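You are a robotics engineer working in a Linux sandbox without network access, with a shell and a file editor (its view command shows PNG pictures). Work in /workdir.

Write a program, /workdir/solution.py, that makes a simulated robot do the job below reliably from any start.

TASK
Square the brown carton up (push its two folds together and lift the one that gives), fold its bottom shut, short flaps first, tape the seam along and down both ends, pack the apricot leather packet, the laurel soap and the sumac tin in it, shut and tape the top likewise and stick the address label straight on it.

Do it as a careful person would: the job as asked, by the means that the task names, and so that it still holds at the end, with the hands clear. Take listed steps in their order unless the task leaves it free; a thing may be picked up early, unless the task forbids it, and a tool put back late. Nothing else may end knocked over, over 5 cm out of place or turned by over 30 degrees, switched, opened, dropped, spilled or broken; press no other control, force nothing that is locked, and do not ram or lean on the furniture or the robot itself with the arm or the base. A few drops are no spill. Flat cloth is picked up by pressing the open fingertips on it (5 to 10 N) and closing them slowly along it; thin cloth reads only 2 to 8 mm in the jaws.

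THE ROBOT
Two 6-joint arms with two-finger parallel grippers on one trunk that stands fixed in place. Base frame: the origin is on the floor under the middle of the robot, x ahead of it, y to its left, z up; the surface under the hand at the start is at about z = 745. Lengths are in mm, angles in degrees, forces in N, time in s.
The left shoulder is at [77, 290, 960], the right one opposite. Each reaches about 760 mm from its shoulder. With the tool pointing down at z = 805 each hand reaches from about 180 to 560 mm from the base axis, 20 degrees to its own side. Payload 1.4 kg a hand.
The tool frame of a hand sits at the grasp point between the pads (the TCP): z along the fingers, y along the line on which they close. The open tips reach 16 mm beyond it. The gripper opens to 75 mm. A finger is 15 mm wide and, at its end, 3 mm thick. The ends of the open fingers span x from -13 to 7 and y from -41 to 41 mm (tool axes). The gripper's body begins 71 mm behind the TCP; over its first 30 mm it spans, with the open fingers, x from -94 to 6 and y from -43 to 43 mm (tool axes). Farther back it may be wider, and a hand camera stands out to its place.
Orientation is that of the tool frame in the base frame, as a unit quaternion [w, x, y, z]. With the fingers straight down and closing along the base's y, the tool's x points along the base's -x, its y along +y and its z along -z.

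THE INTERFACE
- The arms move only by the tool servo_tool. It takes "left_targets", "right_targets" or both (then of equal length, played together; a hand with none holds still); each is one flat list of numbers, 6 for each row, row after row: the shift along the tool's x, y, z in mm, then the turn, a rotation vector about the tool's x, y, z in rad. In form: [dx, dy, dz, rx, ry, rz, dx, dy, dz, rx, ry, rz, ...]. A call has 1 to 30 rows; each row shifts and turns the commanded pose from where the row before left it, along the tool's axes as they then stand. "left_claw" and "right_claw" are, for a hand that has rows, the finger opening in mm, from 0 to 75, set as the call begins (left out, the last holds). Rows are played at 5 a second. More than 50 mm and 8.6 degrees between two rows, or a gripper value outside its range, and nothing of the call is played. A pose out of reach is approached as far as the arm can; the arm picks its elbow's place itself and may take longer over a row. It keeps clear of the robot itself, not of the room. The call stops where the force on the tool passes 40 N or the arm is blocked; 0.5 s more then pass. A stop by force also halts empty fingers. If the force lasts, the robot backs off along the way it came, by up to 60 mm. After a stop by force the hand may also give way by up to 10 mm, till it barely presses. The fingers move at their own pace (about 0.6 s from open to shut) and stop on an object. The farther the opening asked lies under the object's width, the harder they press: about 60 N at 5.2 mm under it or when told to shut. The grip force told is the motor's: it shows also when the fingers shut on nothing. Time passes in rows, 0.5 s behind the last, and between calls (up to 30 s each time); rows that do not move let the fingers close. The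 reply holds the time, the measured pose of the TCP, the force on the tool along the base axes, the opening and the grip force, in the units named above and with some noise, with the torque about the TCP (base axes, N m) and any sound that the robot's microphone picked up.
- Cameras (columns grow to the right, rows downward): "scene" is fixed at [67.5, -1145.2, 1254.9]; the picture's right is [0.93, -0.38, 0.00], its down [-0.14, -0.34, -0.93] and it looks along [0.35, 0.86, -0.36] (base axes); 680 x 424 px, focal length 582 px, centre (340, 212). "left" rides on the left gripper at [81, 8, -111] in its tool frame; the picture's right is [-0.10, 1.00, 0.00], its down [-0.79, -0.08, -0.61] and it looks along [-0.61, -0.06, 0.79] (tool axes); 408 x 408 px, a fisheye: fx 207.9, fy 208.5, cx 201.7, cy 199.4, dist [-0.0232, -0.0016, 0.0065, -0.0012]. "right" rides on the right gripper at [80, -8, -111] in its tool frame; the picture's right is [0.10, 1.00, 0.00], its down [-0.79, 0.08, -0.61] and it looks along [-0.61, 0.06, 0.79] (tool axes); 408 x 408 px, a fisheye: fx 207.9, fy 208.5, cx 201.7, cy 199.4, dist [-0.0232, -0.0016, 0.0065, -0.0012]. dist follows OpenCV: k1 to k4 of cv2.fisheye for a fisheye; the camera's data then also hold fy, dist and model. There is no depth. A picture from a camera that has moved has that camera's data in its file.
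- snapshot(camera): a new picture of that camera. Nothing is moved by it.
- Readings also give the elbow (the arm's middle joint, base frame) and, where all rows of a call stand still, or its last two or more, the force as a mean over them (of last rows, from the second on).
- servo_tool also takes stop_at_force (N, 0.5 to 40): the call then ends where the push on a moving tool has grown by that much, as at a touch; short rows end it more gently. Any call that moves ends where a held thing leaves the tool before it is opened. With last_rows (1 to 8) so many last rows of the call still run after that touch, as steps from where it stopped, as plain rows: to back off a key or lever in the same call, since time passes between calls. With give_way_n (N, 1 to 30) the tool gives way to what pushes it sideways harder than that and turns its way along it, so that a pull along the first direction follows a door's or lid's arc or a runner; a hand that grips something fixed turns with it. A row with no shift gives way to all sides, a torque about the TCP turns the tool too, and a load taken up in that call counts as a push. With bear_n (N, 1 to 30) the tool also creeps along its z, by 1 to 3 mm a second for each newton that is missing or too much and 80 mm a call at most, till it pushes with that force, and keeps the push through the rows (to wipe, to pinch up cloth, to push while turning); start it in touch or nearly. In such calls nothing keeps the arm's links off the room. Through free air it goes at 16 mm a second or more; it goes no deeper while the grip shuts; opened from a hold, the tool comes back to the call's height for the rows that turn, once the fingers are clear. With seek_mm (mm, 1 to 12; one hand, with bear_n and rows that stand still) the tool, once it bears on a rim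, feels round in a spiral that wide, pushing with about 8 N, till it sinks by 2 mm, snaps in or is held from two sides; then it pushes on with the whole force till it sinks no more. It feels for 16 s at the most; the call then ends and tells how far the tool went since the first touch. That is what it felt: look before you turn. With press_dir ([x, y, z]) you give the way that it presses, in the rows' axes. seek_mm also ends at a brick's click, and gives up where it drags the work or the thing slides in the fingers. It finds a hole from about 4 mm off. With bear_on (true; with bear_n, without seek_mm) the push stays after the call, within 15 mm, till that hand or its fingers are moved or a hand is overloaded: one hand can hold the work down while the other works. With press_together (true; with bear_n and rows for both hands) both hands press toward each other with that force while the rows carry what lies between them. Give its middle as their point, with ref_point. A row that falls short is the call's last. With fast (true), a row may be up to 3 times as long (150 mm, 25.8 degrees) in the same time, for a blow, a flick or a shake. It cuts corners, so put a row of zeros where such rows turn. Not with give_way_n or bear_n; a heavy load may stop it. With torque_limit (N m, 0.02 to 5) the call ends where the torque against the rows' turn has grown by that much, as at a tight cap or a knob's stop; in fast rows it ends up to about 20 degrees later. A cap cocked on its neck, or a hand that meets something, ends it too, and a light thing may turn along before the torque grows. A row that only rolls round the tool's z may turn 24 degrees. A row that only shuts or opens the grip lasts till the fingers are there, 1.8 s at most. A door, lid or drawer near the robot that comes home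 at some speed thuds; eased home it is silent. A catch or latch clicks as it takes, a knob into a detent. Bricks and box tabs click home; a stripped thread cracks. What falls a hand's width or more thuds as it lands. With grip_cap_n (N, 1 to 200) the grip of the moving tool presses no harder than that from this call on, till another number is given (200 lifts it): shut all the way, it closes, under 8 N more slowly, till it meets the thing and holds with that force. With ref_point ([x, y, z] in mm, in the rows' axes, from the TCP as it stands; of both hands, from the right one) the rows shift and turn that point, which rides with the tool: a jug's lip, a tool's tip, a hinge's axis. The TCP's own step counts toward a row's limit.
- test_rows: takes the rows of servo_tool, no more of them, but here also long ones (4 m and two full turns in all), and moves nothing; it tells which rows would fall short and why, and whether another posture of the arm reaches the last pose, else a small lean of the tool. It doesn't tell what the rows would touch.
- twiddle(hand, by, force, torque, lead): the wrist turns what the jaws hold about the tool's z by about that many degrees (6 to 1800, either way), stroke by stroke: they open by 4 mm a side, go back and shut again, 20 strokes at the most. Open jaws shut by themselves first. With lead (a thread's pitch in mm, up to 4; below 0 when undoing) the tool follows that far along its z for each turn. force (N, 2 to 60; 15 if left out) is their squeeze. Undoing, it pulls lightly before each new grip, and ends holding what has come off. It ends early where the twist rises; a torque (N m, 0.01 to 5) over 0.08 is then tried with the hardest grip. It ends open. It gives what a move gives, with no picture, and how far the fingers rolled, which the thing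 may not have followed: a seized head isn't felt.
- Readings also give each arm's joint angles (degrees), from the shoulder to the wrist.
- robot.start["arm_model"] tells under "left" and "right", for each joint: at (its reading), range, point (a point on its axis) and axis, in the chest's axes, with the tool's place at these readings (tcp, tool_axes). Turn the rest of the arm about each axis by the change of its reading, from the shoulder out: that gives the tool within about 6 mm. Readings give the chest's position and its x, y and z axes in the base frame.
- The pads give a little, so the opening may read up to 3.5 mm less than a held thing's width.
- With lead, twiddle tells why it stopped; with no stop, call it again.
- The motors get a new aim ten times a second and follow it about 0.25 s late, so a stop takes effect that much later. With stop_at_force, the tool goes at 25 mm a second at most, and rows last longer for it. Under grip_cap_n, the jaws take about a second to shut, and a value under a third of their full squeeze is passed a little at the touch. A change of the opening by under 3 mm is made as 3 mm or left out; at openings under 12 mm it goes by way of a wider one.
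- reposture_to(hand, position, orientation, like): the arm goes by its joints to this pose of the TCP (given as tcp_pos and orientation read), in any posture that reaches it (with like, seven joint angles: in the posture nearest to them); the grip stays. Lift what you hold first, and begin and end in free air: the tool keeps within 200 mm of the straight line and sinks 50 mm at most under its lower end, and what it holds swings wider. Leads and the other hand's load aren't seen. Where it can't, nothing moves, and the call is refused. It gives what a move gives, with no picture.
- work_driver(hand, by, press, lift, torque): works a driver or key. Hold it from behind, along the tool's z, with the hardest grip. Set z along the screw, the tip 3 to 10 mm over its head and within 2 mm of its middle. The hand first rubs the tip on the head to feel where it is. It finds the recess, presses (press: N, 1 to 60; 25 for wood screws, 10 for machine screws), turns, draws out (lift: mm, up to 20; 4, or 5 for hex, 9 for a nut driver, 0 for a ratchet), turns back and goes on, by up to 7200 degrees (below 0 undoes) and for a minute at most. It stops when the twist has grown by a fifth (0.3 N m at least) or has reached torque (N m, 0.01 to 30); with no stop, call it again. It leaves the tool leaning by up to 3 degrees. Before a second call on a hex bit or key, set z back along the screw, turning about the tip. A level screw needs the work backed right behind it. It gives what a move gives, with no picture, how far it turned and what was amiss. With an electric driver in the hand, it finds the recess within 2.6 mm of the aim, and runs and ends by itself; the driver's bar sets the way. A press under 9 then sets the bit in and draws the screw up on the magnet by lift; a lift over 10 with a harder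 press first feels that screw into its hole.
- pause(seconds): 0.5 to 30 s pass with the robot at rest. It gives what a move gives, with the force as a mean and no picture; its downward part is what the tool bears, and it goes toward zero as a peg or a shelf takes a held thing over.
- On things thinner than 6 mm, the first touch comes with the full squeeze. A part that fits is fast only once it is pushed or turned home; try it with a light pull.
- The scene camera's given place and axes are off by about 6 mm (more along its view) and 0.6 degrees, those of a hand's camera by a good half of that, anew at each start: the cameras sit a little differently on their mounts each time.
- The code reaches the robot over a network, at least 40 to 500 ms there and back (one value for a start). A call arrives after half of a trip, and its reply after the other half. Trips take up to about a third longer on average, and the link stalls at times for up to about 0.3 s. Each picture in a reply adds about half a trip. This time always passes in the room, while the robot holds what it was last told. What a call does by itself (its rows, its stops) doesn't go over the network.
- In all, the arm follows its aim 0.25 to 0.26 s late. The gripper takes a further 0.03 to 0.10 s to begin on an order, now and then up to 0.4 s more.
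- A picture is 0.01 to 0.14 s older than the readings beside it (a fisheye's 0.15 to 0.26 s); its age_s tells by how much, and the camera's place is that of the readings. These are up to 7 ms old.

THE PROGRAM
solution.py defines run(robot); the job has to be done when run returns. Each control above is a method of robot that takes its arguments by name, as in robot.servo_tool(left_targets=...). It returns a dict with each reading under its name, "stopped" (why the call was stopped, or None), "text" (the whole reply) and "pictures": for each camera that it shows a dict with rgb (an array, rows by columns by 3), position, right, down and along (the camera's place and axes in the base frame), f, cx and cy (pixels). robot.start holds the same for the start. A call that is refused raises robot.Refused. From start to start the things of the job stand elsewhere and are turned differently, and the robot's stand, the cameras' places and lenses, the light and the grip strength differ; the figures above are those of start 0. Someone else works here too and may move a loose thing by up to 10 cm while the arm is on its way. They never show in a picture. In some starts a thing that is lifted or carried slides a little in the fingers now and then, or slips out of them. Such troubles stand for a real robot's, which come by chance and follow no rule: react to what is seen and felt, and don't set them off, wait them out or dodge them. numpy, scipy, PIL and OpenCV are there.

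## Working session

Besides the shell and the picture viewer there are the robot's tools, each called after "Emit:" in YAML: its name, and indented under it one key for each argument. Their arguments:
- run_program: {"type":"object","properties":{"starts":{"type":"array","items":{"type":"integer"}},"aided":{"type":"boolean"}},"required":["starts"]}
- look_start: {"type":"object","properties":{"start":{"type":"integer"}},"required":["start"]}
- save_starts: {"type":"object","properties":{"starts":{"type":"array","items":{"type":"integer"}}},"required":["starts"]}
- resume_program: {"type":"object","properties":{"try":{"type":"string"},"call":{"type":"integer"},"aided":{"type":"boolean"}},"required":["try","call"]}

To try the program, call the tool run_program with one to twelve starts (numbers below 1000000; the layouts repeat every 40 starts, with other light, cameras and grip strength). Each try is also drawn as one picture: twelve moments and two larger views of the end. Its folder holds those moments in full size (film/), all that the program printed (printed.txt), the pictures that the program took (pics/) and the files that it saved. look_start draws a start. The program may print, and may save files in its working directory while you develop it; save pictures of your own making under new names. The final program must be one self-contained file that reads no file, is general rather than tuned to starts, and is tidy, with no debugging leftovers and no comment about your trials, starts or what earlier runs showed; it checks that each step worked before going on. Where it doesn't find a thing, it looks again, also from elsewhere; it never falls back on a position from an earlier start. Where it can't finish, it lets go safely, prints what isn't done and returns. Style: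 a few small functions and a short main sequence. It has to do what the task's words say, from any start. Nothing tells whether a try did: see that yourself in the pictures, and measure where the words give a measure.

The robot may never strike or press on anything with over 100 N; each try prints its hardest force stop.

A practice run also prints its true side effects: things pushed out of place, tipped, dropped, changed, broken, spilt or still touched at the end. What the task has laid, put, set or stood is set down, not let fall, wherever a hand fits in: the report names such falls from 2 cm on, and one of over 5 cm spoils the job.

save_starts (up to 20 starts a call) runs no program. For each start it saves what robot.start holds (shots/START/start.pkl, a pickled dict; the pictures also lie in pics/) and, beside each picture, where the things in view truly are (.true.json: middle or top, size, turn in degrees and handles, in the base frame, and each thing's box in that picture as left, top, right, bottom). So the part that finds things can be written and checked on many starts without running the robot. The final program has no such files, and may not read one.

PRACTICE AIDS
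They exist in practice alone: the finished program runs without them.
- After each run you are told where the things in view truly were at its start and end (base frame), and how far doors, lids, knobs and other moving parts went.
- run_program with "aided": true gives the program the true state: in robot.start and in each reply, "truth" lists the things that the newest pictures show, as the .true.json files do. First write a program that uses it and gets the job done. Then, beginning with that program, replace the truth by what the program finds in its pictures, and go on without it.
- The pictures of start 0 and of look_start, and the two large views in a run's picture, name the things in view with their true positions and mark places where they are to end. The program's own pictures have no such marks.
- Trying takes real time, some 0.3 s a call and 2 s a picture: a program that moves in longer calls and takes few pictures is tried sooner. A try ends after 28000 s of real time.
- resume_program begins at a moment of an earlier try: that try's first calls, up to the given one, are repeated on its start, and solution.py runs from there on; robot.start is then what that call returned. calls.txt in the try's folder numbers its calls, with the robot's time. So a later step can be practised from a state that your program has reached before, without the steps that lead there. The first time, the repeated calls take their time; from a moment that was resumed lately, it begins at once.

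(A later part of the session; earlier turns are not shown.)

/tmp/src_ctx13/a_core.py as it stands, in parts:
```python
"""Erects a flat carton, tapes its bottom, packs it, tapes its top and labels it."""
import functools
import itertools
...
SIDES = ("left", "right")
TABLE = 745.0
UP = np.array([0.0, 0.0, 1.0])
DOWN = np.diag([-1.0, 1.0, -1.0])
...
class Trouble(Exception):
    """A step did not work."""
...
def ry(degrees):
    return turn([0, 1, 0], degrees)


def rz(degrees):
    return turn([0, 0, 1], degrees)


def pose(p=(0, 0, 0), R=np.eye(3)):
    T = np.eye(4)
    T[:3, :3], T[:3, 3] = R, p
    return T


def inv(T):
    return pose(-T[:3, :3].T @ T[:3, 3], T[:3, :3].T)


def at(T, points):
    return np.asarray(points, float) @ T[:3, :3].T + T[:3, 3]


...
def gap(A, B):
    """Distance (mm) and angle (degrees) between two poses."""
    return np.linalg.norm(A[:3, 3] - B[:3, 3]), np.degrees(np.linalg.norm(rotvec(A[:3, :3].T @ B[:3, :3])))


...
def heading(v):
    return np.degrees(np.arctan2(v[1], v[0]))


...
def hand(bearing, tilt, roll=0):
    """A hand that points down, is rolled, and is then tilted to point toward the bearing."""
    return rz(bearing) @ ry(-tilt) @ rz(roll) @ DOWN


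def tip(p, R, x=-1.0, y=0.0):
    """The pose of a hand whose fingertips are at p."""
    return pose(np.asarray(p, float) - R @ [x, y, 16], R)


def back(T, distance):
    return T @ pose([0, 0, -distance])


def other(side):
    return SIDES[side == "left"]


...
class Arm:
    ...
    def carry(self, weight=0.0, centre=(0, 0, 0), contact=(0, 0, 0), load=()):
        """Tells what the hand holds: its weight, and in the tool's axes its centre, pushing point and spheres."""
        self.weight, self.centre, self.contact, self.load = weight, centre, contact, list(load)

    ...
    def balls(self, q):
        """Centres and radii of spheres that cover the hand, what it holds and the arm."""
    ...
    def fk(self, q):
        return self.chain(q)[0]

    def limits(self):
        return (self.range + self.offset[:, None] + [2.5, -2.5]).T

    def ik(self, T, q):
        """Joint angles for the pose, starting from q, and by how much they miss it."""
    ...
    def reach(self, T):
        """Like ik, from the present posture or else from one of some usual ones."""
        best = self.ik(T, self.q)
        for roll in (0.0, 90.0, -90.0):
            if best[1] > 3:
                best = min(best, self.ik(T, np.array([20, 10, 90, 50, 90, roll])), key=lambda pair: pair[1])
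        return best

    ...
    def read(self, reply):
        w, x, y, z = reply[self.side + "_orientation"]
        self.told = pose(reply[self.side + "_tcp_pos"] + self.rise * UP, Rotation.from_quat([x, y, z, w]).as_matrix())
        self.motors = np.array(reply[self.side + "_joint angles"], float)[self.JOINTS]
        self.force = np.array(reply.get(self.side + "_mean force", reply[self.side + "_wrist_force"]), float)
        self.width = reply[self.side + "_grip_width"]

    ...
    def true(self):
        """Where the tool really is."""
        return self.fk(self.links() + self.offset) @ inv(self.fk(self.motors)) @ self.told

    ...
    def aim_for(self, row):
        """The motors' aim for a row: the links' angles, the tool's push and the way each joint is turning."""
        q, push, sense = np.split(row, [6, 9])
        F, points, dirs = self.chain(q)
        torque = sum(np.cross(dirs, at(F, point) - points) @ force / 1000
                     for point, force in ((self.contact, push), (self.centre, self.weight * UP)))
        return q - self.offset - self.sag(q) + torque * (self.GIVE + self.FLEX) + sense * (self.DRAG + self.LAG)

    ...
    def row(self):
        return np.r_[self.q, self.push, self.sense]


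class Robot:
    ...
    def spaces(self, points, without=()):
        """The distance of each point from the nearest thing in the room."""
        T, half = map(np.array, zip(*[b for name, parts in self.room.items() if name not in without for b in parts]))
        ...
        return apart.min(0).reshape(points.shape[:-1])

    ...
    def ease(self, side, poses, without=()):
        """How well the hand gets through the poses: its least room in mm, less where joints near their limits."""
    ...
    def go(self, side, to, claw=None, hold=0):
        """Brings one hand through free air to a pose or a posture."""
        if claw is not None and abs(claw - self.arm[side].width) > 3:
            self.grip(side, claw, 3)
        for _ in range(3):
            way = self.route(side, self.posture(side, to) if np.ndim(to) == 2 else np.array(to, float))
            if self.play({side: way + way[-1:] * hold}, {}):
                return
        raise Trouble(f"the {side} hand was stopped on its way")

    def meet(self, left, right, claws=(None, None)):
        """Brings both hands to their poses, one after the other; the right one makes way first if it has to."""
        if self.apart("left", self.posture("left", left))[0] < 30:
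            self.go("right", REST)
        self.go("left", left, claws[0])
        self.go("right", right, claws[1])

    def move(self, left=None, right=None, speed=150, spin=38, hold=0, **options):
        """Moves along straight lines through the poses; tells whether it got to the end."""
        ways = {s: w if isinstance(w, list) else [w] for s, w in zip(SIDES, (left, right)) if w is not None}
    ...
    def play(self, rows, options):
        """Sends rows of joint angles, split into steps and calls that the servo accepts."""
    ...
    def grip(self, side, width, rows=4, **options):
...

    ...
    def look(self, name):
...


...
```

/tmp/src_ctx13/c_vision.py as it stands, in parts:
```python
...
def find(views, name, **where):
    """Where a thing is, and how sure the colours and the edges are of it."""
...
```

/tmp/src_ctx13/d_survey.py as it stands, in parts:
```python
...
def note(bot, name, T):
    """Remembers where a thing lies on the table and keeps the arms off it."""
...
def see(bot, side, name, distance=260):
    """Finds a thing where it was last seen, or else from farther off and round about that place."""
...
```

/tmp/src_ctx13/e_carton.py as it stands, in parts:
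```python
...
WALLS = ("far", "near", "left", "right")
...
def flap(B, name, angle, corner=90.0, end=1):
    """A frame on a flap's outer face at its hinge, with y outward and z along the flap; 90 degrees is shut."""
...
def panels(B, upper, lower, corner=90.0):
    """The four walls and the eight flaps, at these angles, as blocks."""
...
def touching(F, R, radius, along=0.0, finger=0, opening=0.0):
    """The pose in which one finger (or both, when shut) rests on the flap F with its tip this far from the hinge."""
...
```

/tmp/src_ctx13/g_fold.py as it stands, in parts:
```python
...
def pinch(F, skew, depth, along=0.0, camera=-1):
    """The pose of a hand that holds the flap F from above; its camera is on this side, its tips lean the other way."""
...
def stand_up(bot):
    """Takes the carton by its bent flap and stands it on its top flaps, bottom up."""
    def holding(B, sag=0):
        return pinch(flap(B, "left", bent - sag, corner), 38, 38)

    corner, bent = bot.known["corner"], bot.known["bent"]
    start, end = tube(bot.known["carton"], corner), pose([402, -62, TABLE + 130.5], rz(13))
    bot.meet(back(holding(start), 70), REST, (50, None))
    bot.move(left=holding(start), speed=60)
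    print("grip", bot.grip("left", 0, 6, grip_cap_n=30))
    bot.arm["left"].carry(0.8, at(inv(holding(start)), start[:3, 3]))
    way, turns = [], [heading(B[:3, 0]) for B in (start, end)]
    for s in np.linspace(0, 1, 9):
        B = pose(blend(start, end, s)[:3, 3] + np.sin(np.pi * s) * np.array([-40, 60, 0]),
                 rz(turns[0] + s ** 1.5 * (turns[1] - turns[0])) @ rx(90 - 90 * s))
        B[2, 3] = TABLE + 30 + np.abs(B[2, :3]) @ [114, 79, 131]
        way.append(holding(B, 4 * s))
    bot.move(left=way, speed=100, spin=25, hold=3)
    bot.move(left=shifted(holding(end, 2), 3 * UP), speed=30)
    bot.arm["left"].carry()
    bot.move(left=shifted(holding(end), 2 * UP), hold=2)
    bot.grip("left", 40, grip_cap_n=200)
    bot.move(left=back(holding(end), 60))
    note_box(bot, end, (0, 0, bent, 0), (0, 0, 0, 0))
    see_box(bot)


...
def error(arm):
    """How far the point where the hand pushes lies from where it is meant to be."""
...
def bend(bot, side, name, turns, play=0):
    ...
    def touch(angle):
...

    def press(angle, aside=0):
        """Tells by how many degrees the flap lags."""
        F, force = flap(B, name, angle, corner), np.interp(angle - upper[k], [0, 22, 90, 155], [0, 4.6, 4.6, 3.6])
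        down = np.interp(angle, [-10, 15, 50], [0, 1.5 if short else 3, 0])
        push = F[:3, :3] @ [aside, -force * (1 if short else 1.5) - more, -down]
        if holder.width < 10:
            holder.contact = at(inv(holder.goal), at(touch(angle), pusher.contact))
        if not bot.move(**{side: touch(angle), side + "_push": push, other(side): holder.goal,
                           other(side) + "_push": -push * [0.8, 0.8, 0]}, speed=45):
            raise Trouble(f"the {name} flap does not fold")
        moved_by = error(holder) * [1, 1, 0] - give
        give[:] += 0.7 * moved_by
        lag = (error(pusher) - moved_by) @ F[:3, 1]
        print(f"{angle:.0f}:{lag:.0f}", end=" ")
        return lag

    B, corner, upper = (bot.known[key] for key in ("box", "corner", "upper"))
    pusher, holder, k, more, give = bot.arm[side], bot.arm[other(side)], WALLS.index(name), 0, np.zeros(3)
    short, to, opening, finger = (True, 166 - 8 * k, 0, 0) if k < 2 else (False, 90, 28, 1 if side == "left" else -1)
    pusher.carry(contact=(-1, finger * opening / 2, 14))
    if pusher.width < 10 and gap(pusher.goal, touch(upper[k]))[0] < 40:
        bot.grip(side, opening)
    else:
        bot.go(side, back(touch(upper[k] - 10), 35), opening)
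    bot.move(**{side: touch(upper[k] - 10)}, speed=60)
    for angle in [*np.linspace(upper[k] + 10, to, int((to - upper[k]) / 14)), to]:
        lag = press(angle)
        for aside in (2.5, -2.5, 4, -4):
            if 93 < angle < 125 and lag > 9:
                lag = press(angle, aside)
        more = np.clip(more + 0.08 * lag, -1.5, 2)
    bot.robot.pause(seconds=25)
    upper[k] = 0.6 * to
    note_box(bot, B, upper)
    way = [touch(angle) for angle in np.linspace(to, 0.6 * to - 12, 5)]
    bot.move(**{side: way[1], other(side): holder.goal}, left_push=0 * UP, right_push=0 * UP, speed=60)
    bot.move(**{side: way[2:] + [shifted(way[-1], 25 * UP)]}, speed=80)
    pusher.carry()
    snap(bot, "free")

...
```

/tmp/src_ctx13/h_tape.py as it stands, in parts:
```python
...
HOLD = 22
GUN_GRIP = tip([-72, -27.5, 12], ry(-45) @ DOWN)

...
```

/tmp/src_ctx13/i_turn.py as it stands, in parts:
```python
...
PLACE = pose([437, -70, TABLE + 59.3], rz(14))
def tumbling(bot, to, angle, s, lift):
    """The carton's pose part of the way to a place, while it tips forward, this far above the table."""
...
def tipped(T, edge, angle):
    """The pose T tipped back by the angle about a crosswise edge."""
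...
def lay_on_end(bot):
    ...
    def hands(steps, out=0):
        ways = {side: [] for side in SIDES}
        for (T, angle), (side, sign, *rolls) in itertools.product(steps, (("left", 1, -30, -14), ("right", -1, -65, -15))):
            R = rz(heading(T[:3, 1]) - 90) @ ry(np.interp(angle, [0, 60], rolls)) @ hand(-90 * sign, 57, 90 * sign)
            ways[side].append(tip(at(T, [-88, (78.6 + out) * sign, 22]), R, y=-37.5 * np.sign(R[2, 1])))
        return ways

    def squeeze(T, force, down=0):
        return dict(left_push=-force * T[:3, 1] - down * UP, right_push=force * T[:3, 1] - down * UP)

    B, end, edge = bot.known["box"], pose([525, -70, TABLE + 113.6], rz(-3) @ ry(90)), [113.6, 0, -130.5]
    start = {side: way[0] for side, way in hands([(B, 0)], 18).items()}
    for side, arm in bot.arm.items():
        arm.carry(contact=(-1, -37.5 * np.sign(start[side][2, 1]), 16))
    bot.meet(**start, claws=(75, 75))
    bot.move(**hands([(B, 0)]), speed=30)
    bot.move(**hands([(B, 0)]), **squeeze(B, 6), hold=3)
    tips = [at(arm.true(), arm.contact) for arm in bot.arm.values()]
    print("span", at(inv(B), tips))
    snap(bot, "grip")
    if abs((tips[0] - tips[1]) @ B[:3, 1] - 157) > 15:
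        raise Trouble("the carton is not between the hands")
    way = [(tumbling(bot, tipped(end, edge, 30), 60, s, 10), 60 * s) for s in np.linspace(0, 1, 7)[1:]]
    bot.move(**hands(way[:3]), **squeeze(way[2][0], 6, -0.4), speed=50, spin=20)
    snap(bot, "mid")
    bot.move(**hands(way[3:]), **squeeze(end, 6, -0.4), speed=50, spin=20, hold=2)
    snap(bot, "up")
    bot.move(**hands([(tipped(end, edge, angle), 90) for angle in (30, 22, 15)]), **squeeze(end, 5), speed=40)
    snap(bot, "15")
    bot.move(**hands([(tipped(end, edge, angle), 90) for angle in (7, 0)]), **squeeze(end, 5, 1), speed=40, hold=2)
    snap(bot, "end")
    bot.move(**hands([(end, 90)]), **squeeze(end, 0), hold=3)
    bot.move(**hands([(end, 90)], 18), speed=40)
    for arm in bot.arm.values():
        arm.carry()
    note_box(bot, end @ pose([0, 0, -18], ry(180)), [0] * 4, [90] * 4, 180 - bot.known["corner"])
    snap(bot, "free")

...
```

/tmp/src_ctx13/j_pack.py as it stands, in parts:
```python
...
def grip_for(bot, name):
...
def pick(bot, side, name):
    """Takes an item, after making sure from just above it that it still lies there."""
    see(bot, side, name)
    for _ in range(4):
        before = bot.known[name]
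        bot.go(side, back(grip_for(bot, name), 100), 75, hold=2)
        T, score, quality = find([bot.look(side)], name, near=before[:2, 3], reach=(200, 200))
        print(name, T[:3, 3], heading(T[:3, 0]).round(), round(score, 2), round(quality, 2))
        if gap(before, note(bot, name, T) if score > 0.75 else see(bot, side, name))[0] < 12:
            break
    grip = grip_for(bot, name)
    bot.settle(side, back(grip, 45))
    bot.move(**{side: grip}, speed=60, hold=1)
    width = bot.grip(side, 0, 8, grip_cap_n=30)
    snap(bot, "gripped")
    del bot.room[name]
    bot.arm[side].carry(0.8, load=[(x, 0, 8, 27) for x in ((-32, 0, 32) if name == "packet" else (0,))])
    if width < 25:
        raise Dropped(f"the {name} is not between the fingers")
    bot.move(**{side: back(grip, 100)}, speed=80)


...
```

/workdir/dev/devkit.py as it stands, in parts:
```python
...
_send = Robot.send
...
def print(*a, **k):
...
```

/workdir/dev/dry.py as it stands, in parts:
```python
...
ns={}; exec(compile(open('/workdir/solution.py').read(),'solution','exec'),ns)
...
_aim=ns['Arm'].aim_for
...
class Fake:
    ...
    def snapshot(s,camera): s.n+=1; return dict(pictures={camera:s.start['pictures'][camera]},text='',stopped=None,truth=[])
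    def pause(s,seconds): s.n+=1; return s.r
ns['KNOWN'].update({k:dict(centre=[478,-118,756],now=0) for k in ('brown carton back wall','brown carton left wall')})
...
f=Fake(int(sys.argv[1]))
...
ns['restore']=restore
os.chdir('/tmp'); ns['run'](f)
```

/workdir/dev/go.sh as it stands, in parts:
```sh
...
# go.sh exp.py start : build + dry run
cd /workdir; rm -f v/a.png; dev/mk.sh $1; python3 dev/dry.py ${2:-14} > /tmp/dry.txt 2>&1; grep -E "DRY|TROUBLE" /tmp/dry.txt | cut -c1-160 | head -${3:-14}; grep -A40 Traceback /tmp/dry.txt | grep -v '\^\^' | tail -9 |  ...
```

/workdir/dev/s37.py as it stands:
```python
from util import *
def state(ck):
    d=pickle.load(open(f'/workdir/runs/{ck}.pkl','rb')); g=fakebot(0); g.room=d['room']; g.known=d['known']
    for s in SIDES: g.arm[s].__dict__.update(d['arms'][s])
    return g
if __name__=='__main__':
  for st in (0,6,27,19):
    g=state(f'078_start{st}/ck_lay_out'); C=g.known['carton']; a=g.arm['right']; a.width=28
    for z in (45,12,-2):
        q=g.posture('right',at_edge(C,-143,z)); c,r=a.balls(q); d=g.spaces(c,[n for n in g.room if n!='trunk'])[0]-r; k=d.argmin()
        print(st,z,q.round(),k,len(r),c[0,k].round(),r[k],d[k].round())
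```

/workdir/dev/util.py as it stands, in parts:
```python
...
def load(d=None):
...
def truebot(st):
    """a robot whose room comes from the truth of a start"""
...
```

View /workdir/v/a.png

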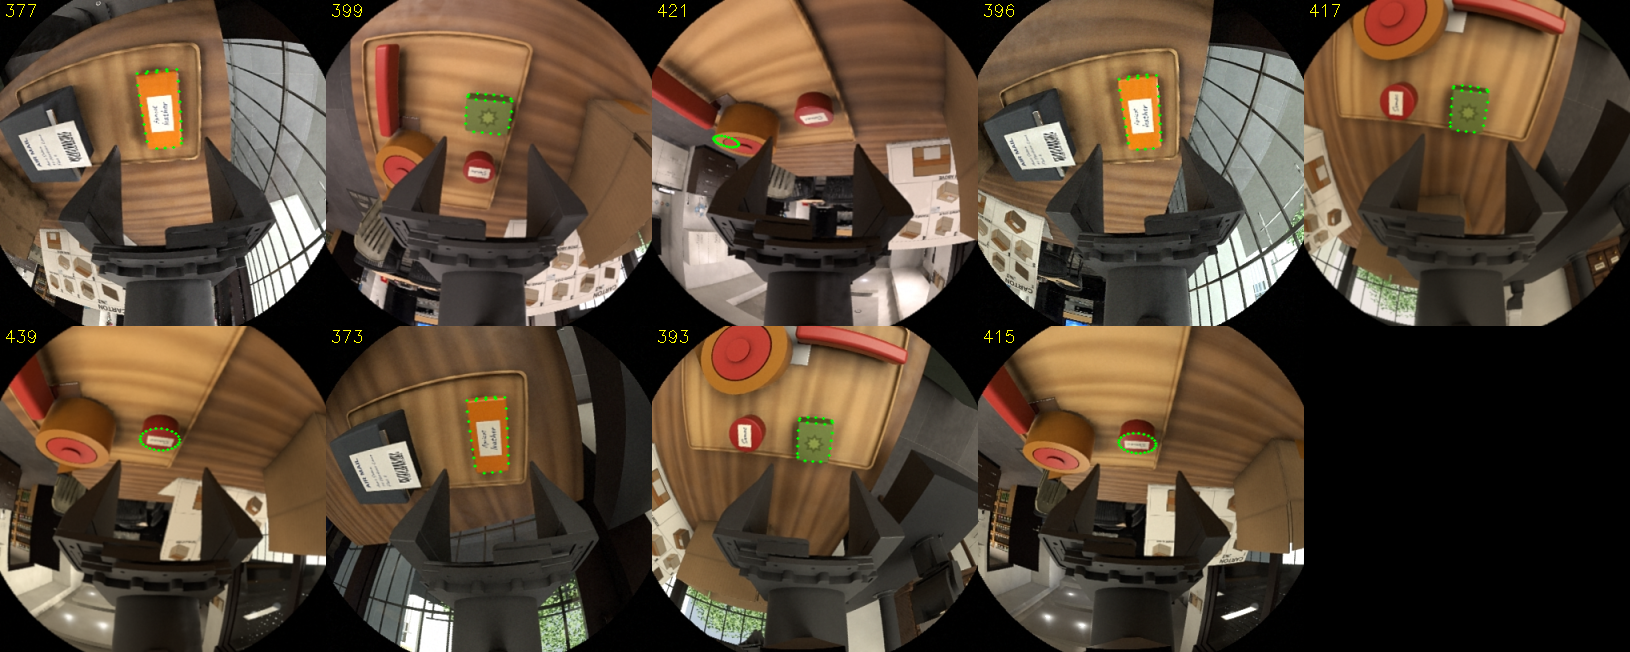

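```bash
cd /workdir && python3 - <<'E'
import re
def sub(f,a,b,n=1):
    s=open(f).read(); assert s.count(a)>=1,(f,a); assert n==0 or s.count(a)==n,(f,a,s.count(a)); open(f,'w').write(s.replace(a,b))
# 1 resync
sub('src/a_core.py','''            if self.play({side: way + way[-1:] * hold}, {}):
                return
        raise Trouble(f"the {side} hand was stopped on its way")
''','''            if self.play({side: way + way[-1:] * hold}, {}):
                return self.resync(side)
        raise Trouble(f"the {side} hand was stopped on its way")

    def resync(self, side):
        """Rows are relative, and what the servo clips off one is lost; this names the hand's pose outright."""
        arm = self.arm[side]
        if gap(arm.true(), arm.goal)[0] > 4.5 + 2 * arm.weight:
            x, y, z, w = Rotation.from_matrix(arm.sent[:3, :3]).as_quat()
            with contextlib.suppress(self.robot.Refused):
                arm.read(self.robot.reposture_to(hand=side, position=(arm.sent[:3, 3] - arm.rise * UP).tolist(),
                                                 orientation=[w, x, y, z], like=np.insert(arm.aim, 2, 0).tolist()))
''')
sub('src/a_core.py','import functools','import contextlib\nimport functools')
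# 3 closed-loop bend
s=open('src/g_fold.py').read()
a=s.index('    def press(angle, aside=0):'); b=s.index('    bot.robot.pause(seconds=25)')
s=s[:a]+'''    def press(angle, aside=0):
        """Tells by how many degrees the flap lags, and by how far the finger has slid toward the flap's edge."""
        F = flap(B, name, angle - np.clip(lag, 0, 20), corner)
        force = np.interp(angle - upper[k], [0, 22, 90, 155], [0, 4.6, 4.6, 3.6]) * (1 if short else 1.5)
        push = F[:3, :3] @ [aside, -force - more, outward - np.interp(angle, [-10, 15, 50], [0, 1.5 if short else 3, 0])]
        if holder.width < 10:
            holder.contact = at(inv(holder.goal), at(touch(angle), pusher.contact))
        if not bot.move(**{side: touch(angle), side + "_push": push, other(side): holder.goal,
                           other(side) + "_push": -push * [0.8, 0.8, 0]}, speed=45):
            raise Trouble(f"the {name} flap does not fold")
        moved_by = error(holder) * [1, 1, 0] - give
        give[:] += 0.7 * moved_by
        give[:] *= 14 / max(np.linalg.norm(give), 14)
        _, behind, beyond = (error(pusher) - moved_by) @ flap(B, name, angle, corner)[:3, :3]
        print(f"{angle:.0f}:{behind:.0f}/{beyond:.0f}", end=" ")
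        return behind, beyond

    B, corner, upper = (bot.known[key] for key in ("box", "corner", "upper"))
    pusher, holder, k, give = bot.arm[side], bot.arm[other(side)], WALLS.index(name), np.zeros(3)
    short, to, opening, finger = (True, 166 - 8 * k, 0, 0) if k < 2 else (False, 90, *((60, 1), (46, -1))[k - 2])
    pusher.carry(contact=(-1, finger * opening / 2, 14))
    if pusher.width < 10 and gap(pusher.goal, touch(upper[k]))[0] < 40:
        bot.grip(side, opening)
    else:
        bot.go(side, back(touch(upper[k] - 10), 35), opening)
    bot.move(**{side: touch(upper[k] - 10)}, speed=60)
    angle, lag, more, outward, asides = upper[k] - 5, 0, 0, 0, itertools.cycle((2.5, -2.5, 4, -4))
    for _ in range(26):
        last, angle = angle, min(to, angle + 15 - np.clip(lag - 3, 0, 15))
        lag, slid = press(angle, next(asides) if angle < last + 6 and angle < to else 0)
        more = np.clip(more + 0.1 * lag, 0 if angle < 100 else -1.5, 4)
        outward = np.clip(outward - 0.1 * slid * (angle > 35), -2.5, 2.5)
        if last == to and lag < 12:
            break
    else:
        raise Trouble(f"the {name} flap does not fold")
'''+s[b:]
open('src/g_fold.py','w').write(s)
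# 5 lay_on_end
sub('src/i_turn.py','hand(-90 * sign, 57, 90 * sign)','hand(-90 * sign, 42, 90 * sign)')
sub('src/i_turn.py','[-88, (78.6 + out) * sign, 22]','[-92, (78.6 + out) * sign, 31]')
sub('src/i_turn.py','**squeeze(B, 6)','**squeeze(B, 8)')
sub('src/i_turn.py','squeeze(way[2][0], 6, -0.4)','squeeze(way[2][0], 8, -0.4)')
sub('src/i_turn.py','squeeze(end, 6, -0.4)','squeeze(end, 8, -0.4)')
sub('src/i_turn.py','**squeeze(end, 5), speed','**squeeze(end, 7), speed')
sub('src/i_turn.py','squeeze(end, 5, 1)','squeeze(end, 6, 1)')
# 6 gun grip
sub('src/h_tape.py','ry(-45) @ DOWN','ry(-40) @ DOWN')
sub('src/g_fold.py','pose([402, -62, TABLE + 130.5], rz(13))','pose([393, -69, TABLE + 130.5], rz(12.5))')
# 8 close-up
sub('src/j_pack.py','''        T, score, quality = find([bot.look(side)], name, near=before[:2, 3], reach=(200, 200))
        print(name, T[:3, 3], heading(T[:3, 0]).round(), round(score, 2), round(quality, 2))
        if gap(before, note(bot, name, T) if score > 0.75 else see(bot, side, name))[0] < 12:
            break
''','''        T, score, quality = find([bot.look(side)], name, near=before[:2, 3], reach=(100, 100))
        print(name, T[:3, 3], heading(T[:3, 0]).round(), round(score, 2), round(quality, 2))
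        if score > 0.7 and quality > 0.4 and gap(before, T)[0] < 16:
            note(bot, name, T)
            break
        if gap(before, see(bot, side, name))[0] < 12:
            bot.go(side, back(grip_for(bot, name), 100))
            break
''')
# dry
sub('dev/dry.py','''    def pause(s,seconds)''','''    Refused=KeyError
    def reposture_to(s,**a): s.n+=1; return s.r
    def pause(s,seconds)''')
sub('dev/dry.py',"os.chdir('/tmp')",'''_send=ns['Robot'].send
def send(bot,steps,options):
    n=len(next(iter(steps.values()))); worst=99
    if any(r[0][6:9].any() for p in steps.values() for r in p[-1:]):
        for i in range(n):
            c={h:a.balls(_aim(a,steps[h][i][0] if h in steps else a.row())) for h,a in bot.arm.items()}
            worst=min(worst,(np.linalg.norm(c['left'][0][0][:,None]-c['right'][0][0],axis=-1)-c['left'][1][:,None]-c['right'][1]).min())
        if worst<25: print('DRY:',[fr.name for fr in traceback.extract_stack() if fr.filename=='solution' and fr.name not in ('send','play','move','go','meet','grip','settle','call','_spy_send','<genexpr>','swing','press','roll')][-1],f.n,'arms cmd',round(worst))
    return _send(bot,steps,options)
ns['Robot'].send=send
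os.chdir('/tmp')''')
E
time dev/go.sh dev/e39.py 14 40
```

```text
DRY: hook_flap 55 arms cmd 16
-19:-1/-2 DRY: bend 205 arms cmd 23
-4:-1/-2 DRY: bend 206 arms cmd 22
11:-1/-2 DRY: bend 207 arms cmd 20
26:-1/-2 DRY: bend 208 arms cmd 11
41:-3/0 DRY: bend 209 arms cmd 6
56:-2/1 DRY: bend 210 arms cmd 14
DRY: lift_gun 239 room right gun -21 [ 354. -512.  769.]
DRY: lay_on_end 312 arms cmd 17
DRY: lay_on_end 314 arms cmd -9
DRY: lay_on_end 316 arms cmd -9
TROUBLE the left hand cannot reach [536.  -9. 995.] ['turn_over', 'lay_on_end', 'move', 'solve']
built
real	0m13.997s
user	0m14.031s
sys	0m0.070s
```

```bash
cd /workdir/dev && cat > s43.py <<'E'
from s37 import *
g=truebot(14); g.known.update(upper=np.array([90.]*4),lower=(0,0,0,0),corner=90)
for n in ('packet','soap','tin','gun','label','carton','stand'): g.room.pop(n)
def ev(x,tilt,B,show=False):
    l0,l1,l2,r0,r1,r2,ex,ey,eyaw,op=x; op=min(op,75)
    g.known['box']=B; end=pose([ex,ey,TABLE+113.6],rz(eyaw)@ry(90)); edge=[113.6,0,-130.5]
    steps=[(B,0)]+[(tumbling(g,tipped(end,edge,30),60,s,10),60*s) for s in (.33,.66,1)]+[(tipped(end,edge,a),90-a) for a in (15,0)]
    out=[]; qs={s:None for s in SIDES}
    for T,ang in steps:
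        cm={}; g.room['carton']=panels(T,[90]*4,[0]*4)
        for side,sign,rolls in (('left',1,(l0,l1,l2)),('right',-1,(r0,r1,r2))):
            a=g.arm[side]; a.width=op
            R=rz(heading(T[:3,1])-90)@ry(np.interp(ang,[0,60,90],rolls))@hand(-90*sign,tilt,90*sign)
            H=tip(at(T,[-92,78.6*sign,31]),R,y=-op/2*np.sign(R[2,1])); a.carry(contact=(-1,-op/2*np.sign(R[2,1]),16))
            q,m=a.reach(H) if qs[side] is None else a.ik(H,qs[side]); qs[side]=q; lo,hi=a.limits()
            qc=a.aim_for(np.r_[q,-sign*7.5*T[:3,1],np.zeros(6)])
            mg=np.minimum(np.minimum(q,qc)-lo,hi-np.maximum(q,qc))
            out.append((3*mg.min()-3*m,f'{ang:.0f}{side}j{mg.argmin()+1}'))
            c,r=a.balls(q); d=(g.spaces(c)-r)[0]; far=np.linalg.norm(c[0]-at(H,a.contact),axis=1)>25
            out.append((d[far].min()+10,f'{ang:.0f}{side}room{np.flatnonzero(far)[d[far].argmin()]}'))
            cm[side]=a.balls(qc)
        out.append(((np.linalg.norm(cm['left'][0][0][:,None]-cm['right'][0][0],axis=-1)-cm['left'][1][:,None]-cm['right'][1]).min(),f'{ang:.0f}cmd'))
    Bn=end@pose([0,0,-18],ry(180)); a=g.arm['left']; a.width=40; g.room.pop('carton')
    H=pinch(flap(Bn,'left',0),-12,41,20)
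    out.append((g.ease('left',[back(H,48),H],('right',))+8,'pinch'))
    if show: print(sorted([(round(v),n) for v,n in out])[:7])
    v=np.array([o[0] for o in out]); return -4*np.log(np.exp(-np.clip(v,-200,60)/4).sum())
if __name__=='__main__':
  B=pose([390,-72,TABLE+130.5],rz(12.5))
  print('old',ev([-30,-14,-14,-65,-15,-15,525,-70,-3,75],57,B,True))
  for tilt in map(float,sys.argv[1:]):
    x=np.array([-30,-14,-14,-65,-15,-15,515,-50,-3,70.]); best=ev(x,tilt,B); rng=np.random.default_rng(0)
    for sc in np.geomspace(1,.12,700):
        y=x+sc*rng.normal(0,[14,14,14,14,14,14,15,25,8,5])*(rng.random(10)<.4); v=ev(y,tilt,B)
        if v>best: best,x=v,y
    print(tilt,x.round(),round(best)); ev(x,tilt,B,True)
E
export OMP_NUM_THREADS=1; (python3 s43.py 42 > /tmp/a1 &  python3 s43.py 47 > /tmp/a2; wait); cat /tmp/a1 /tmp/a2
```

```text
[(12, '90leftj3'), (20, '90cmd'), (21, '0rightj5'), (29, '75cmd'), (30, '0leftroom20'), (30, '0rightroom14'), (30, '20leftroom20')]
old 10.778827005572959
42.0 [  21.  -65.  -31.  -54.   14.   11.  458. -104.  -25.   71.] 14
[(24, '0leftroom20'), (24, '0rightroom14'), (24, '20leftroom12'), (24, '20rightroom14'), (24, '40leftroom20'), (24, '40rightroom14'), (24, '60rightroom14')]
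[(12, '90leftj3'), (20, '90cmd'), (21, '0rightj5'), (29, '75cmd'), (30, '0leftroom20'), (30, '0rightroom14'), (30, '20leftroom20')]
old 10.778827005572959
47.0 [  1. -58. -32. -56.  13.  12. 482. -80. -20.  67.] 16
[(26, '0leftroom20'), (26, '0rightroom14'), (26, '20leftroom20'), (26, '20rightroom14'), (26, '40leftroom20'), (26, '40rightroom14'), (26, '60rightroom14')]
```

```bash
cd /workdir/dev && cat > s44.py <<'E'
from util import *
def gaps(run):
    V,arms,log=load(run); out=[]
    for n,name,r in log:
        if 'sent' not in r: continue
        c={}
        for s,a in arms.items():
            a.load=[]; a.width=r[s+'_grip_width']; a.offset=np.zeros(6); m=np.array(r[s+'_joint angles'])[a.JOINTS]
            q,_=a.ik(r['sent'][s],m); c[s]=a.balls(q)
        d=np.linalg.norm(c['left'][0][0][:,None]-c['right'][0][0],axis=-1)-c['left'][1][:,None]-c['right'][1]
        out.append((round(d.min()),n,np.unravel_index(d.argmin(),d.shape),'MEET' if 'meet' in r['text'] else ''))
    print(run,[(a,b,tuple(map(int,c)),d) for a,b,c,d in sorted(out)[:5]], [(a,b) for a,b,c,d in out if d])
for r in sys.argv[1:]: gaps(r)
E
python3 s44.py 079_start2 079_start14 079_start7 079_start18 079_start23 079_start0; tail -8 ../runs/079_start2/dev.txt | cut -c1-400
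```

```text
079_start2 [(22, 475, (6, 11), 'MEET'), (24, 70, (24, 18), ''), (27, 474, (1, 11), ''), (29, 150, (11, 2), ''), (29, 151, (11, 2), '')] [(22, 475)]
079_start14 [(15, 503, (6, 11), ''), (17, 502, (6, 11), ''), (18, 150, (21, 0), ''), (18, 151, (23, 0), ''), (19, 163, (18, 0), '')] []
079_start7 [(15, 70, (24, 18), ''), (18, 151, (21, 0), ''), (20, 152, (21, 0), ''), (23, 153, (23, 0), ''), (25, 164, (11, 0), '')] []
079_start18 [(12, 70, (24, 18), ''), (25, 69, (24, 18), ''), (28, 151, (21, 0), ''), (31, 152, (21, 0), ''), (32, 163, (18, 0), '')] []
079_start23 [(13, 70, (24, 18), ''), (24, 69, (24, 18), ''), (25, 152, (21, 0), ''), (27, 153, (23, 0), ''), (28, 165, (11, 0), '')] []
079_start0 [(24, 150, (11, 2), ''), (24, 151, (11, 2), ''), (27, 70, (24, 18), ''), (29, 152, (11, 2), ''), (29, 163, (11, 5), '')] []
checkpoint pack at call 437
437  l [382. 371. 999.] e[ 2.  3. -3.] a0 P[-0.4 -0.5  0.9] w61 r [ 341. -117. 1033.] e[-2. -0.  2.] a0 P[ 0.9  0.5 -1.1] w63
11:-5 27:-13 42:1 58:13 73:14 89:9 104:-1 120:-2 135:-3 151:-5 166:-6 166:-7 461 free l [512. -60. 801.] e[-3. -3. -4.] a1 P[-1.8  1.2  2.7] w2 r [481. -68. 907.] e[2. 1. 3.] a0 P[ 0.9  0.4 -2.8] w0
      soap[416 -31 765]y-165t0 C[ 446 -136  802]y-165t90 Ft0 Lt101 Rt3 acket[431 -97 762]y-166t0 c tin[471 -18 765]y-47t0
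13:6 27:7   call 475 STOP ['right hand out of reach, approached as far as the arm can: row 2 (row 2: the arm would meet the other arm; short by 3.0 mm and 0.0 degrees)']
TROUBLE the near flap does not fold ['fold_top', 'fold_short', 'bend', 'press']
476 trouble l [363. -72. 903.] e[ 2.  1. -1.] a1 P[-3.8 -1.3 -1.2] w3 r [345. -78. 905.] e[-14.  -4.  -0.] a3 P[ 5.5  1.7 -4.8] w0
      soap[419 -26 765]y-164t0 Bt2 C[ 452 -131  802]y-164t90 Rt32 acket[436 -92 762]y-165t0 c tin[473 -12 765]y-45t0
```

```bash
cd /workdir/dev && cat > s45.py <<'E'
from s37 import *
g=truebot(14)
for n in ('packet','soap','tin','gun','label','carton','stand'): g.room.pop(n)
L,Rr=g.arm['left'],g.arm['right']
def ev(x,B,name,upper,hold,cam,show=False):
    turns=np.reshape(x[:9],(3,3)); skew,along,off=x[9:12]; k=WALLS.index(name); to=166-8*k; out=[]
    along=np.clip(along,-(95 if hold=='left' else 58),95 if hold=='left' else 58); off=np.clip(off,-25,25)
    L.width=3; Rr.width=0; Rr.carry(contact=(-1,0,14))
    H=pinch(flap(B,hold,upper[WALLS.index(hold)]),skew,41,along,cam); ql,m=L.reach(H); lo,hi=L.limits(); out.append((3*np.minimum(ql-lo,hi-ql).min()-3*m+10,'Lj'))
    q2,m=L.ik(back(H,60),ql); out.append((3*np.minimum(q2-lo,hi-q2).min()-3*m+15,'Lj2'))
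    P=panels(B,upper,[0]*4); g.room['carton']=[p for i,p in enumerate(P[:8]) if i not in (4+k,4+WALLS.index(hold))]
    c,r=L.balls(ql); out.append(((g.spaces(c)-r).min()+20,'Lroom'))
    g.room['carton']=[p for i,p in enumerate(P[:8]) if i not in (4+k,k)]; q=None; lo,hi=Rr.limits()
    for ang in (-10,15,35,55,75,100,130,to):
        R=B[:3,:3]@hand(*(np.interp(ang,[0,to/2,to],v) for v in turns.T)); F=flap(B,name,ang); T=touching(F,R,56,off)
        push=F[:3,:3]@[0,-np.interp(ang,[0,22,90,155],[0,7.5,7.5,5]),0]
        q,m=Rr.reach(T) if q is None else Rr.ik(T,q); qc=Rr.aim_for(np.r_[q,push,np.zeros(6)])
        mg=np.minimum(np.minimum(q,qc)-lo,hi-np.maximum(q,qc)); out.append((3*mg.min()-3*m+10,f'{ang}j{mg.argmin()+1}'))
        c,r=Rr.balls(q); d=(g.spaces(c,('trunk',))-r)[0]; out.append((d.min()+22,f'{ang}room{d.argmin()}'))
        c,r=Rr.balls(qc); out.append(((g.spaces(c,[n for n in g.room if n!='trunk'])-r).min()+15,f'{ang}trunk'))
        L.contact=at(inv(H),at(T,Rr.contact)); cl,rl=L.balls(L.aim_for(np.r_[ql,-push*[.8,.8,0],np.zeros(6)]))
        d=np.linalg.norm(cl[0][:,None]-c[0],axis=-1)-rl[:,None]-r; out.append((d.min(),f'{ang}cmd{tuple(map(int,np.unravel_index(d.argmin(),d.shape)))}'))
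    if show: print(sorted([(round(v),n) for v,n in out])[:7])
    v=np.array([o[0] for o in out]); return -4*np.log(np.exp(-np.clip(v,-200,80)/4).sum())
TALL=pose([390,-72,TABLE+130.5],rz(12.5))
far=[4,50,0,13,19,0,0,30,0,44,18,9]
CASES={'farb':(far,TALL,'far',(0,0,-29,0),'near',1),'fart':(far,PLACE,'far',(0,0,0,0),'near',1),
 'nearb':([0,10,0]*3+[20,0,9],TALL,'near',(98,0,-29,0),'left',-1),'neart':([45,14,-45]*3+[28,88,9],PLACE,'near',(98,0,0,0),'left',-1)}
if __name__=='__main__':
  for key in sys.argv[1:]:
    x0,*rest=CASES[key]; x0=np.array(x0,float); print(key); ev(x0,*rest,True)
    f=lambda x:ev(x,*rest)-0.02*np.abs(x-x0).sum()
    x=x0; best=f(x); rng=np.random.default_rng(0)
    for sc in np.geomspace(1,.12,900):
        y=x+sc*rng.normal(0,[20,12,20]*3+[10,25,8])*(rng.random(12)<.35); v=f(y)
        if v>best: best,x=v,y
    print(x.round(),round(best)); ev(x,*rest,True)
E
export OMP_NUM_THREADS=1; (python3 s45.py farb nearb > /tmp/a1 &  python3 s45.py fart neart > /tmp/a2; wait); cat /tmp/a1 /tmp/a2
```

```text
farb
[(32, '35cmd(15, 0)'), (33, '15cmd(21, 0)'), (35, '55cmd(15, 0)'), (36, '100room0'), (38, '75cmd(21, 0)'), (41, '130room6'), (43, '166room6')]
[  4.  46.   2.  13.  14.   0. -10.  24.   9.  40.  50.   1.] 39
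[(45, 'Lroom'), (48, '100room0'), (50, '35cmd(17, 0)'), (51, '55cmd(23, 0)'), (53, '-10room0'), (53, '130room6'), (53, '15cmd(23, 0)')]
nearb
[(40, '35cmd(6, 7)'), (41, '55cmd(6, 7)'), (42, '100cmd(13, 11)'), (45, '75cmd(16, 9)'), (47, '130cmd(6, 24)'), (48, '15cmd(6, 9)'), (48, '15j4')]
[ 0. 30. -2. -4. 49. 27.  0. 10. -0.  0. 19.  6.] 52
[(58, '158room6'), (59, 'Lroom'), (62, '130room6'), (67, '100room6'), (71, '35cmd(6, 11)'), (71, '55cmd(6, 11)'), (71, '75room9')]
fart
[(29, '35cmd(11, 5)'), (31, '15cmd(21, 0)'), (31, 'Lroom'), (33, '55cmd(15, 0)'), (36, '100room0'), (36, '75cmd(21, 0)'), (41, '130room6')]
[34. 32. 26. 22. 13. -8.  0.  6. -0. 43. 13.  6.] 32
[(37, 'Lroom'), (43, '100room0'), (44, '75cmd(23, 0)'), (46, '130cmd(11, 29)'), (46, '130room6'), (46, '166room10'), (47, '100cmd(24, 28)')]
neart
[(9, '55cmd(6, 11)'), (17, '35cmd(6, 11)'), (24, '75cmd(6, 11)'), (35, '15cmd(1, 11)'), (37, '130cmd(0, 24)'), (40, '100cmd(0, 9)'), (40, '158cmd(0, 24)')]
[ 44.  46. -46.  40.  22. -47.  65.  20. -45.  27.  92.  15.] 34
[(42, '100room8'), (44, '130room6'), (44, '75cmd(0, 9)'), (46, '100cmd(0, 11)'), (46, '158room11'), (46, '75room8'), (47, '55cmd(0, 7)')]
```

```bash
cd /workdir/dev && cat > s46.py <<'E'
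from s45 import *
def ev2(x,B,name,upper,show=False):
    turns=np.reshape(x[:9],(3,3)); k=WALLS.index(name); to=90; out=[]; side=name; P_,H_=g.arm[side],g.arm[other(side)]
    op,fi=((60,1),(46,-1))[k-2]; P_.width=op; P_.carry(contact=(-1,fi*op/2,14))
    if name=='left':
        H=tip(at(B,[0,-85,x[11]]),B[:3,:3]@hand(x[9],x[10],90-x[9])); H_.width=70; H_.carry(contact=(-8,0,8))
    else:
        H=pinch(flap(B,'left',upper[2]),x[9],41,x[10],-1); H_.width=3
    ql,m=H_.reach(H); lo,hi=H_.limits(); out.append((3*np.minimum(ql-lo,hi-ql).min()-3*m+10,'Hj'))
    P=panels(B,upper,[0]*4); g.room['carton']=[p for i,p in enumerate(P[:8]) if i not in (4+k,k)]; q=None; lo,hi=P_.limits()
    for ang in (-20 if upper[k]<0 else -10,15,35,55,75,90):
        R=B[:3,:3]@hand(*(np.interp(ang,[0,to/2,to],v) for v in turns.T)); F=flap(B,name,ang); T=touching(F,R,56,0,fi,op)
        push=F[:3,:3]@[0,-np.interp(ang-upper[k],[0,22,90,155],[0,9,9,8]),0]
        q,m=P_.reach(T) if q is None else P_.ik(T,q); qc=P_.aim_for(np.r_[q,push,np.zeros(6)])
        mg=np.minimum(np.minimum(q,qc)-lo,hi-np.maximum(q,qc)); out.append((3*mg.min()-3*m+10,f'{ang}j{mg.argmin()+1}'))
        c,r=P_.balls(qc)
        if name=='right': H_.contact=at(inv(H),at(T,P_.contact))
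        cl,rl=H_.balls(H_.aim_for(np.r_[ql,-push*[.8,.8,0],np.zeros(6)]))
        d=np.linalg.norm(cl[0][:,None]-c[0],axis=-1)-rl[:,None]-r; out.append((d.min(),f'{ang}cmd{tuple(map(int,np.unravel_index(d.argmin(),d.shape)))}'))
        if show==2: print(ang,(P_.fk(qc)[:3,3]-T[:3,3]).round(),(H_.fk(H_.aim_for(np.r_[ql,-push*[.8,.8,0],np.zeros(6)]))[:3,3]-H[:3,3]).round())
    if show: print(sorted([(round(v),n) for v,n in out])[:7])
ev2([-45,30,42]*3+[90,37,43],TALL,'left',(98,95,-29,60),2)
for B,u in ((TALL,-29),(PLACE,0)):
  print('right'); ev2([45,32,-42]*3+([20,0,0] if u else [27,92,0]),B,'right',(98,95,u,0),True)
  print('left')
  for t in ([-45,30,42]*3,[-45,40,42]*3,[-55,40,52]*3):
    for h in ([90,37,43],[90,47,43],[70,47,43]): print(t[:3],h,end=' '); ev2(t+h,B,'left',(98,95,u,60),True)
E
python3 s46.py | cut -c1-150
```

```text
-20 [  9. -24.  23.] [-2. 13.  7.]
15 [  7. -49.  25.] [-8. 30. 13.]
35 [  1. -37.   5.] [-6. 26. 12.]
55 [ -5. -20. -15.] [-4. 19.  9.]
75 [-12.   2. -30.] [-1.  9.  6.]
90 [-17.  18. -36.] [2. 1. 4.]
[(-3, '15cmd(11, 12)'), (-1, '35cmd(11, 14)'), (3, '55cmd(11, 16)'), (26, '75cmd(11, 16)'), (45, '90cmd(23, 16)'), (61, 'Hj'), (65, '-20cmd(11, 12)')]
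right
[(39, '35cmd(12, 18)'), (45, '55cmd(12, 19)'), (60, '75cmd(12, 21)'), (65, '15cmd(12, 18)'), (77, '90cmd(12, 22)'), (104, '-10j4'), (108, '15j4')]
left
[-45, 30, 42] [90, 37, 43] [(-3, '15cmd(11, 12)'), (-1, '35cmd(11, 14)'), (3, '55cmd(11, 16)'), (26, '75cmd(11, 16)'), (45, '90cmd(23, 16)'), (61, 'Hj
[-45, 30, 42] [90, 47, 43] [(18, '15cmd(11, 12)'), (18, '35cmd(11, 13)'), (24, '55cmd(11, 16)'), (42, '75cmd(23, 16)'), (54, 'Hj'), (58, '90cmd(21, 16
[-45, 30, 42] [70, 47, 43] [(12, '15cmd(10, 12)'), (14, '35cmd(10, 13)'), (21, '55cmd(10, 16)'), (36, '75cmd(11, 16)'), (53, '90cmd(23, 16)'), (80, '-
[-45, 40, 42] [90, 37, 43] [(6, '15cmd(11, 12)'), (9, '35cmd(11, 13)'), (23, '55cmd(11, 16)'), (43, '75cmd(23, 16)'), (60, '90cmd(23, 16)'), (61, 'Hj'
[-45, 40, 42] [90, 47, 43] [(28, '15cmd(11, 12)'), (30, '35cmd(11, 13)'), (37, '55cmd(21, 12)'), (54, 'Hj'), (55, '75cmd(18, 12)'), (72, '90cmd(21, 16
[-45, 40, 42] [70, 47, 43] [(23, '15cmd(10, 12)'), (26, '35cmd(11, 13)'), (34, '55cmd(11, 16)'), (50, '75cmd(11, 16)'), (65, '90cmd(23, 16)'), (84, '-
[-55, 40, 52] [90, 37, 43] [(14, '15cmd(11, 12)'), (16, '35cmd(11, 13)'), (30, '55cmd(11, 16)'), (49, '75cmd(11, 16)'), (61, 'Hj'), (67, '90cmd(23, 16
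[-55, 40, 52] [90, 47, 43] [(36, '15cmd(11, 12)'), (36, '35cmd(11, 12)'), (43, '55cmd(21, 12)'), (54, 'Hj'), (61, '75cmd(18, 12)'), (77, '90cmd(18, 12
[-55, 40, 52] [70, 47, 43] [(31, '15cmd(10, 12)'), (32, '35cmd(10, 12)'), (44, '55cmd(21, 12)'), (58, '75cmd(11, 16)'), (73, '90cmd(23, 16)'), (89, '-
right
[(5, '35cmd(0, 22)'), (17, '55cmd(0, 22)'), (34, '15cmd(0, 20)'), (38, '75cmd(6, 11)'), (54, '90cmd(6, 11)'), (80, 'Hj'), (90, '-10cmd(24, 11)')]
left
[-45, 30, 42] [90, 37, 43] [(-5, '35cmd(11, 13)'), (3, '55cmd(11, 16)'), (12, '15cmd(11, 12)'), (29, '75cmd(23, 16)'), (51, '90cmd(23, 16)'), (72, 'Hj
[-45, 30, 42] [90, 47, 43] [(14, '35cmd(11, 13)'), (24, '55cmd(11, 16)'), (33, '15cmd(11, 12)'), (44, '75cmd(23, 16)'), (53, 'Hj'), (62, '90cmd(21, 16
[-45, 30, 42] [70, 47, 43] [(10, '35cmd(10, 13)'), (21, '55cmd(11, 16)'), (28, '15cmd(10, 12)'), (38, '75cmd(11, 16)'), (57, '90cmd(23, 16)'), (81, 'H
[-45, 40, 42] [90, 37, 43] [(6, '35cmd(11, 13)'), (19, '15cmd(11, 12)'), (23, '55cmd(11, 16)'), (46, '75cmd(23, 16)'), (67, '90cmd(23, 16)'), (72, 'Hj
[-45, 40, 42] [90, 47, 43] [(26, '35cmd(11, 13)'), (36, '55cmd(21, 12)'), (40, '15cmd(11, 12)'), (53, 'Hj'), (57, '75cmd(18, 12)'), (78, '90cmd(21, 16
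[-45, 40, 42] [70, 47, 43] [(22, '35cmd(11, 13)'), (33, '55cmd(11, 16)'), (36, '15cmd(10, 12)'), (52, '75cmd(11, 16)'), (70, '90cmd(23, 16)'), (81, 'H
[-55, 40, 52] [90, 37, 43] [(12, '35cmd(11, 13)'), (26, '15cmd(11, 12)'), (29, '55cmd(11, 16)'), (52, '75cmd(11, 16)'), (72, 'Hj'), (73, '90cmd(23, 16
[-55, 40, 52] [90, 47, 43] [(32, '35cmd(11, 12)'), (42, '55cmd(21, 12)'), (47, '15cmd(11, 12)'), (53, 'Hj'), (62, '75cmd(18, 12)'), (82, '90cmd(18, 12
[-55, 40, 52] [70, 47, 43] [(29, '35cmd(11, 12)'), (42, '15cmd(10, 12)'), (42, '55cmd(21, 12)'), (59, '75cmd(21, 13)'), (77, '90cmd(23, 16)'), (81, 'H
```

```bash
cd /workdir/dev && sed -i 's/T=touching(F,R,56,0,fi,op)/T=touching(F,R,56,OFF,fi,op)/' s46.py && sed -i '/^ev2(/,$d' s46.py && cat >> s46.py <<'E'
for OFF in (0,-20,20):
  for t in ([45,32,-42],[50,36,-47],[55,40,-52]):
    print(OFF,t,end=' '); ev2(t*3+[27,92,0],PLACE,'right',(98,95,0,0),True)
OFF=0
for B,u in ((TALL,-29),(PLACE,0)): ev2([-50,36,47]*3+[90,47,43],B,'left',(98,95,u,60),True)
print(flap(np.eye(4),'right',0)[:3,0])
E
python3 s46.py | cut -c1-120; cat s40.py | head -30
```

```text
0 [45, 32, -42] [(5, '35cmd(0, 22)'), (17, '55cmd(0, 22)'), (34, '15cmd(0, 20)'), (38, '75cmd(6, 11)'), (54, '90cmd(6, 1
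0 [50, 36, -47] [(14, '35cmd(0, 22)'), (23, '55cmd(0, 22)'), (38, '15cmd(0, 19)'), (46, '75cmd(6, 11)'), (62, '90cmd(6, 
0 [55, 40, -52] [(23, '35cmd(0, 22)'), (31, '55cmd(0, 22)'), (41, '15cmd(0, 19)'), (54, '75cmd(6, 11)'), (69, '90cmd(6, 
-20 [45, 32, -42] [(4, '35cmd(6, 11)'), (8, '55cmd(6, 11)'), (26, '15cmd(6, 23)'), (27, '75cmd(6, 11)'), (45, '90cmd(6, 
-20 [50, 36, -47] [(14, '35cmd(6, 11)'), (18, '55cmd(6, 11)'), (34, '15cmd(6, 23)'), (36, '75cmd(6, 11)'), (54, '90cmd(6
-20 [55, 40, -52] [(24, '35cmd(6, 11)'), (27, '55cmd(6, 11)'), (42, '15cmd(6, 23)'), (44, '75cmd(6, 11)'), (62, '90cmd(6
20 [45, 32, -42] [(8, '35cmd(0, 22)'), (19, '55cmd(0, 22)'), (32, '15cmd(0, 19)'), (41, '75cmd(0, 9)'), (62, '90cmd(0, 9
20 [50, 36, -47] [(17, '35cmd(0, 22)'), (26, '55cmd(0, 22)'), (36, '15cmd(0, 19)'), (50, '75cmd(0, 22)'), (71, '90cmd(0,
20 [55, 40, -52] [(24, '35cmd(0, 21)'), (34, '55cmd(0, 22)'), (40, '15cmd(0, 19)'), (56, '75cmd(0, 22)'), (78, '90cmd(0,
[(27, '15cmd(11, 12)'), (28, '35cmd(11, 13)'), (36, '55cmd(21, 12)'), (54, '75cmd(18, 12)'), (54, 'Hj'), (70, '90cmd(21,
[(24, '35cmd(11, 13)'), (35, '55cmd(21, 12)'), (40, '15cmd(11, 12)'), (53, 'Hj'), (55, '75cmd(18, 12)'), (75, '90cmd(21,
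[-1.  0.  0.]
from s37 import *
def track(run,ck,calls,side,contact,name):
    g=state(f'{run}/{ck}'); L=pickle.load(open(f'/workdir/runs/{run}/log.pkl','rb'))['log']; B=g.known['box']; F=flap(B,name,0,g.known['corner'])@pose([0,-BOARD,0])
    for n,kind,r in L:
        if n in calls and kind=='servo_tool':
            P={}
            for s,a in g.arm.items():
                a.read(r); off=a.offset.copy(); a.offset=0*off; a.aim=a.ik(r['sent'][s],a.motors)[0]; a.offset=off; a.sense=np.zeros(6); P[s]=a.true()
            a=g.arm[side]; a.contact=contact
            p=at(inv(F)@P[side],contact); h=at(inv(F)@P[other(side)],[-1,0,16])
            print(n,'tip',p.round(),'ang',round(np.degrees(np.arctan2(-p[1],p[2]))),'r',round(np.hypot(p[1],p[2])),'felt',a.felt()@F[:3,:3],'holder',h.round())
if __name__=='__main__':
    track('079_start14','ck_pack',range(471,484),'right',(-1,0,14),'far'); print()
    track('079_start2','ck_pack',range(445,458),'right',(-1,0,14),'far'); print()
    track('079_start12','ck_stand_up',range(196,208),'left',(-1,14,14),'left'); print()
    track('079_start0','ck_stand_up',range(210,221),'left',(-1,14,14),'left')
```

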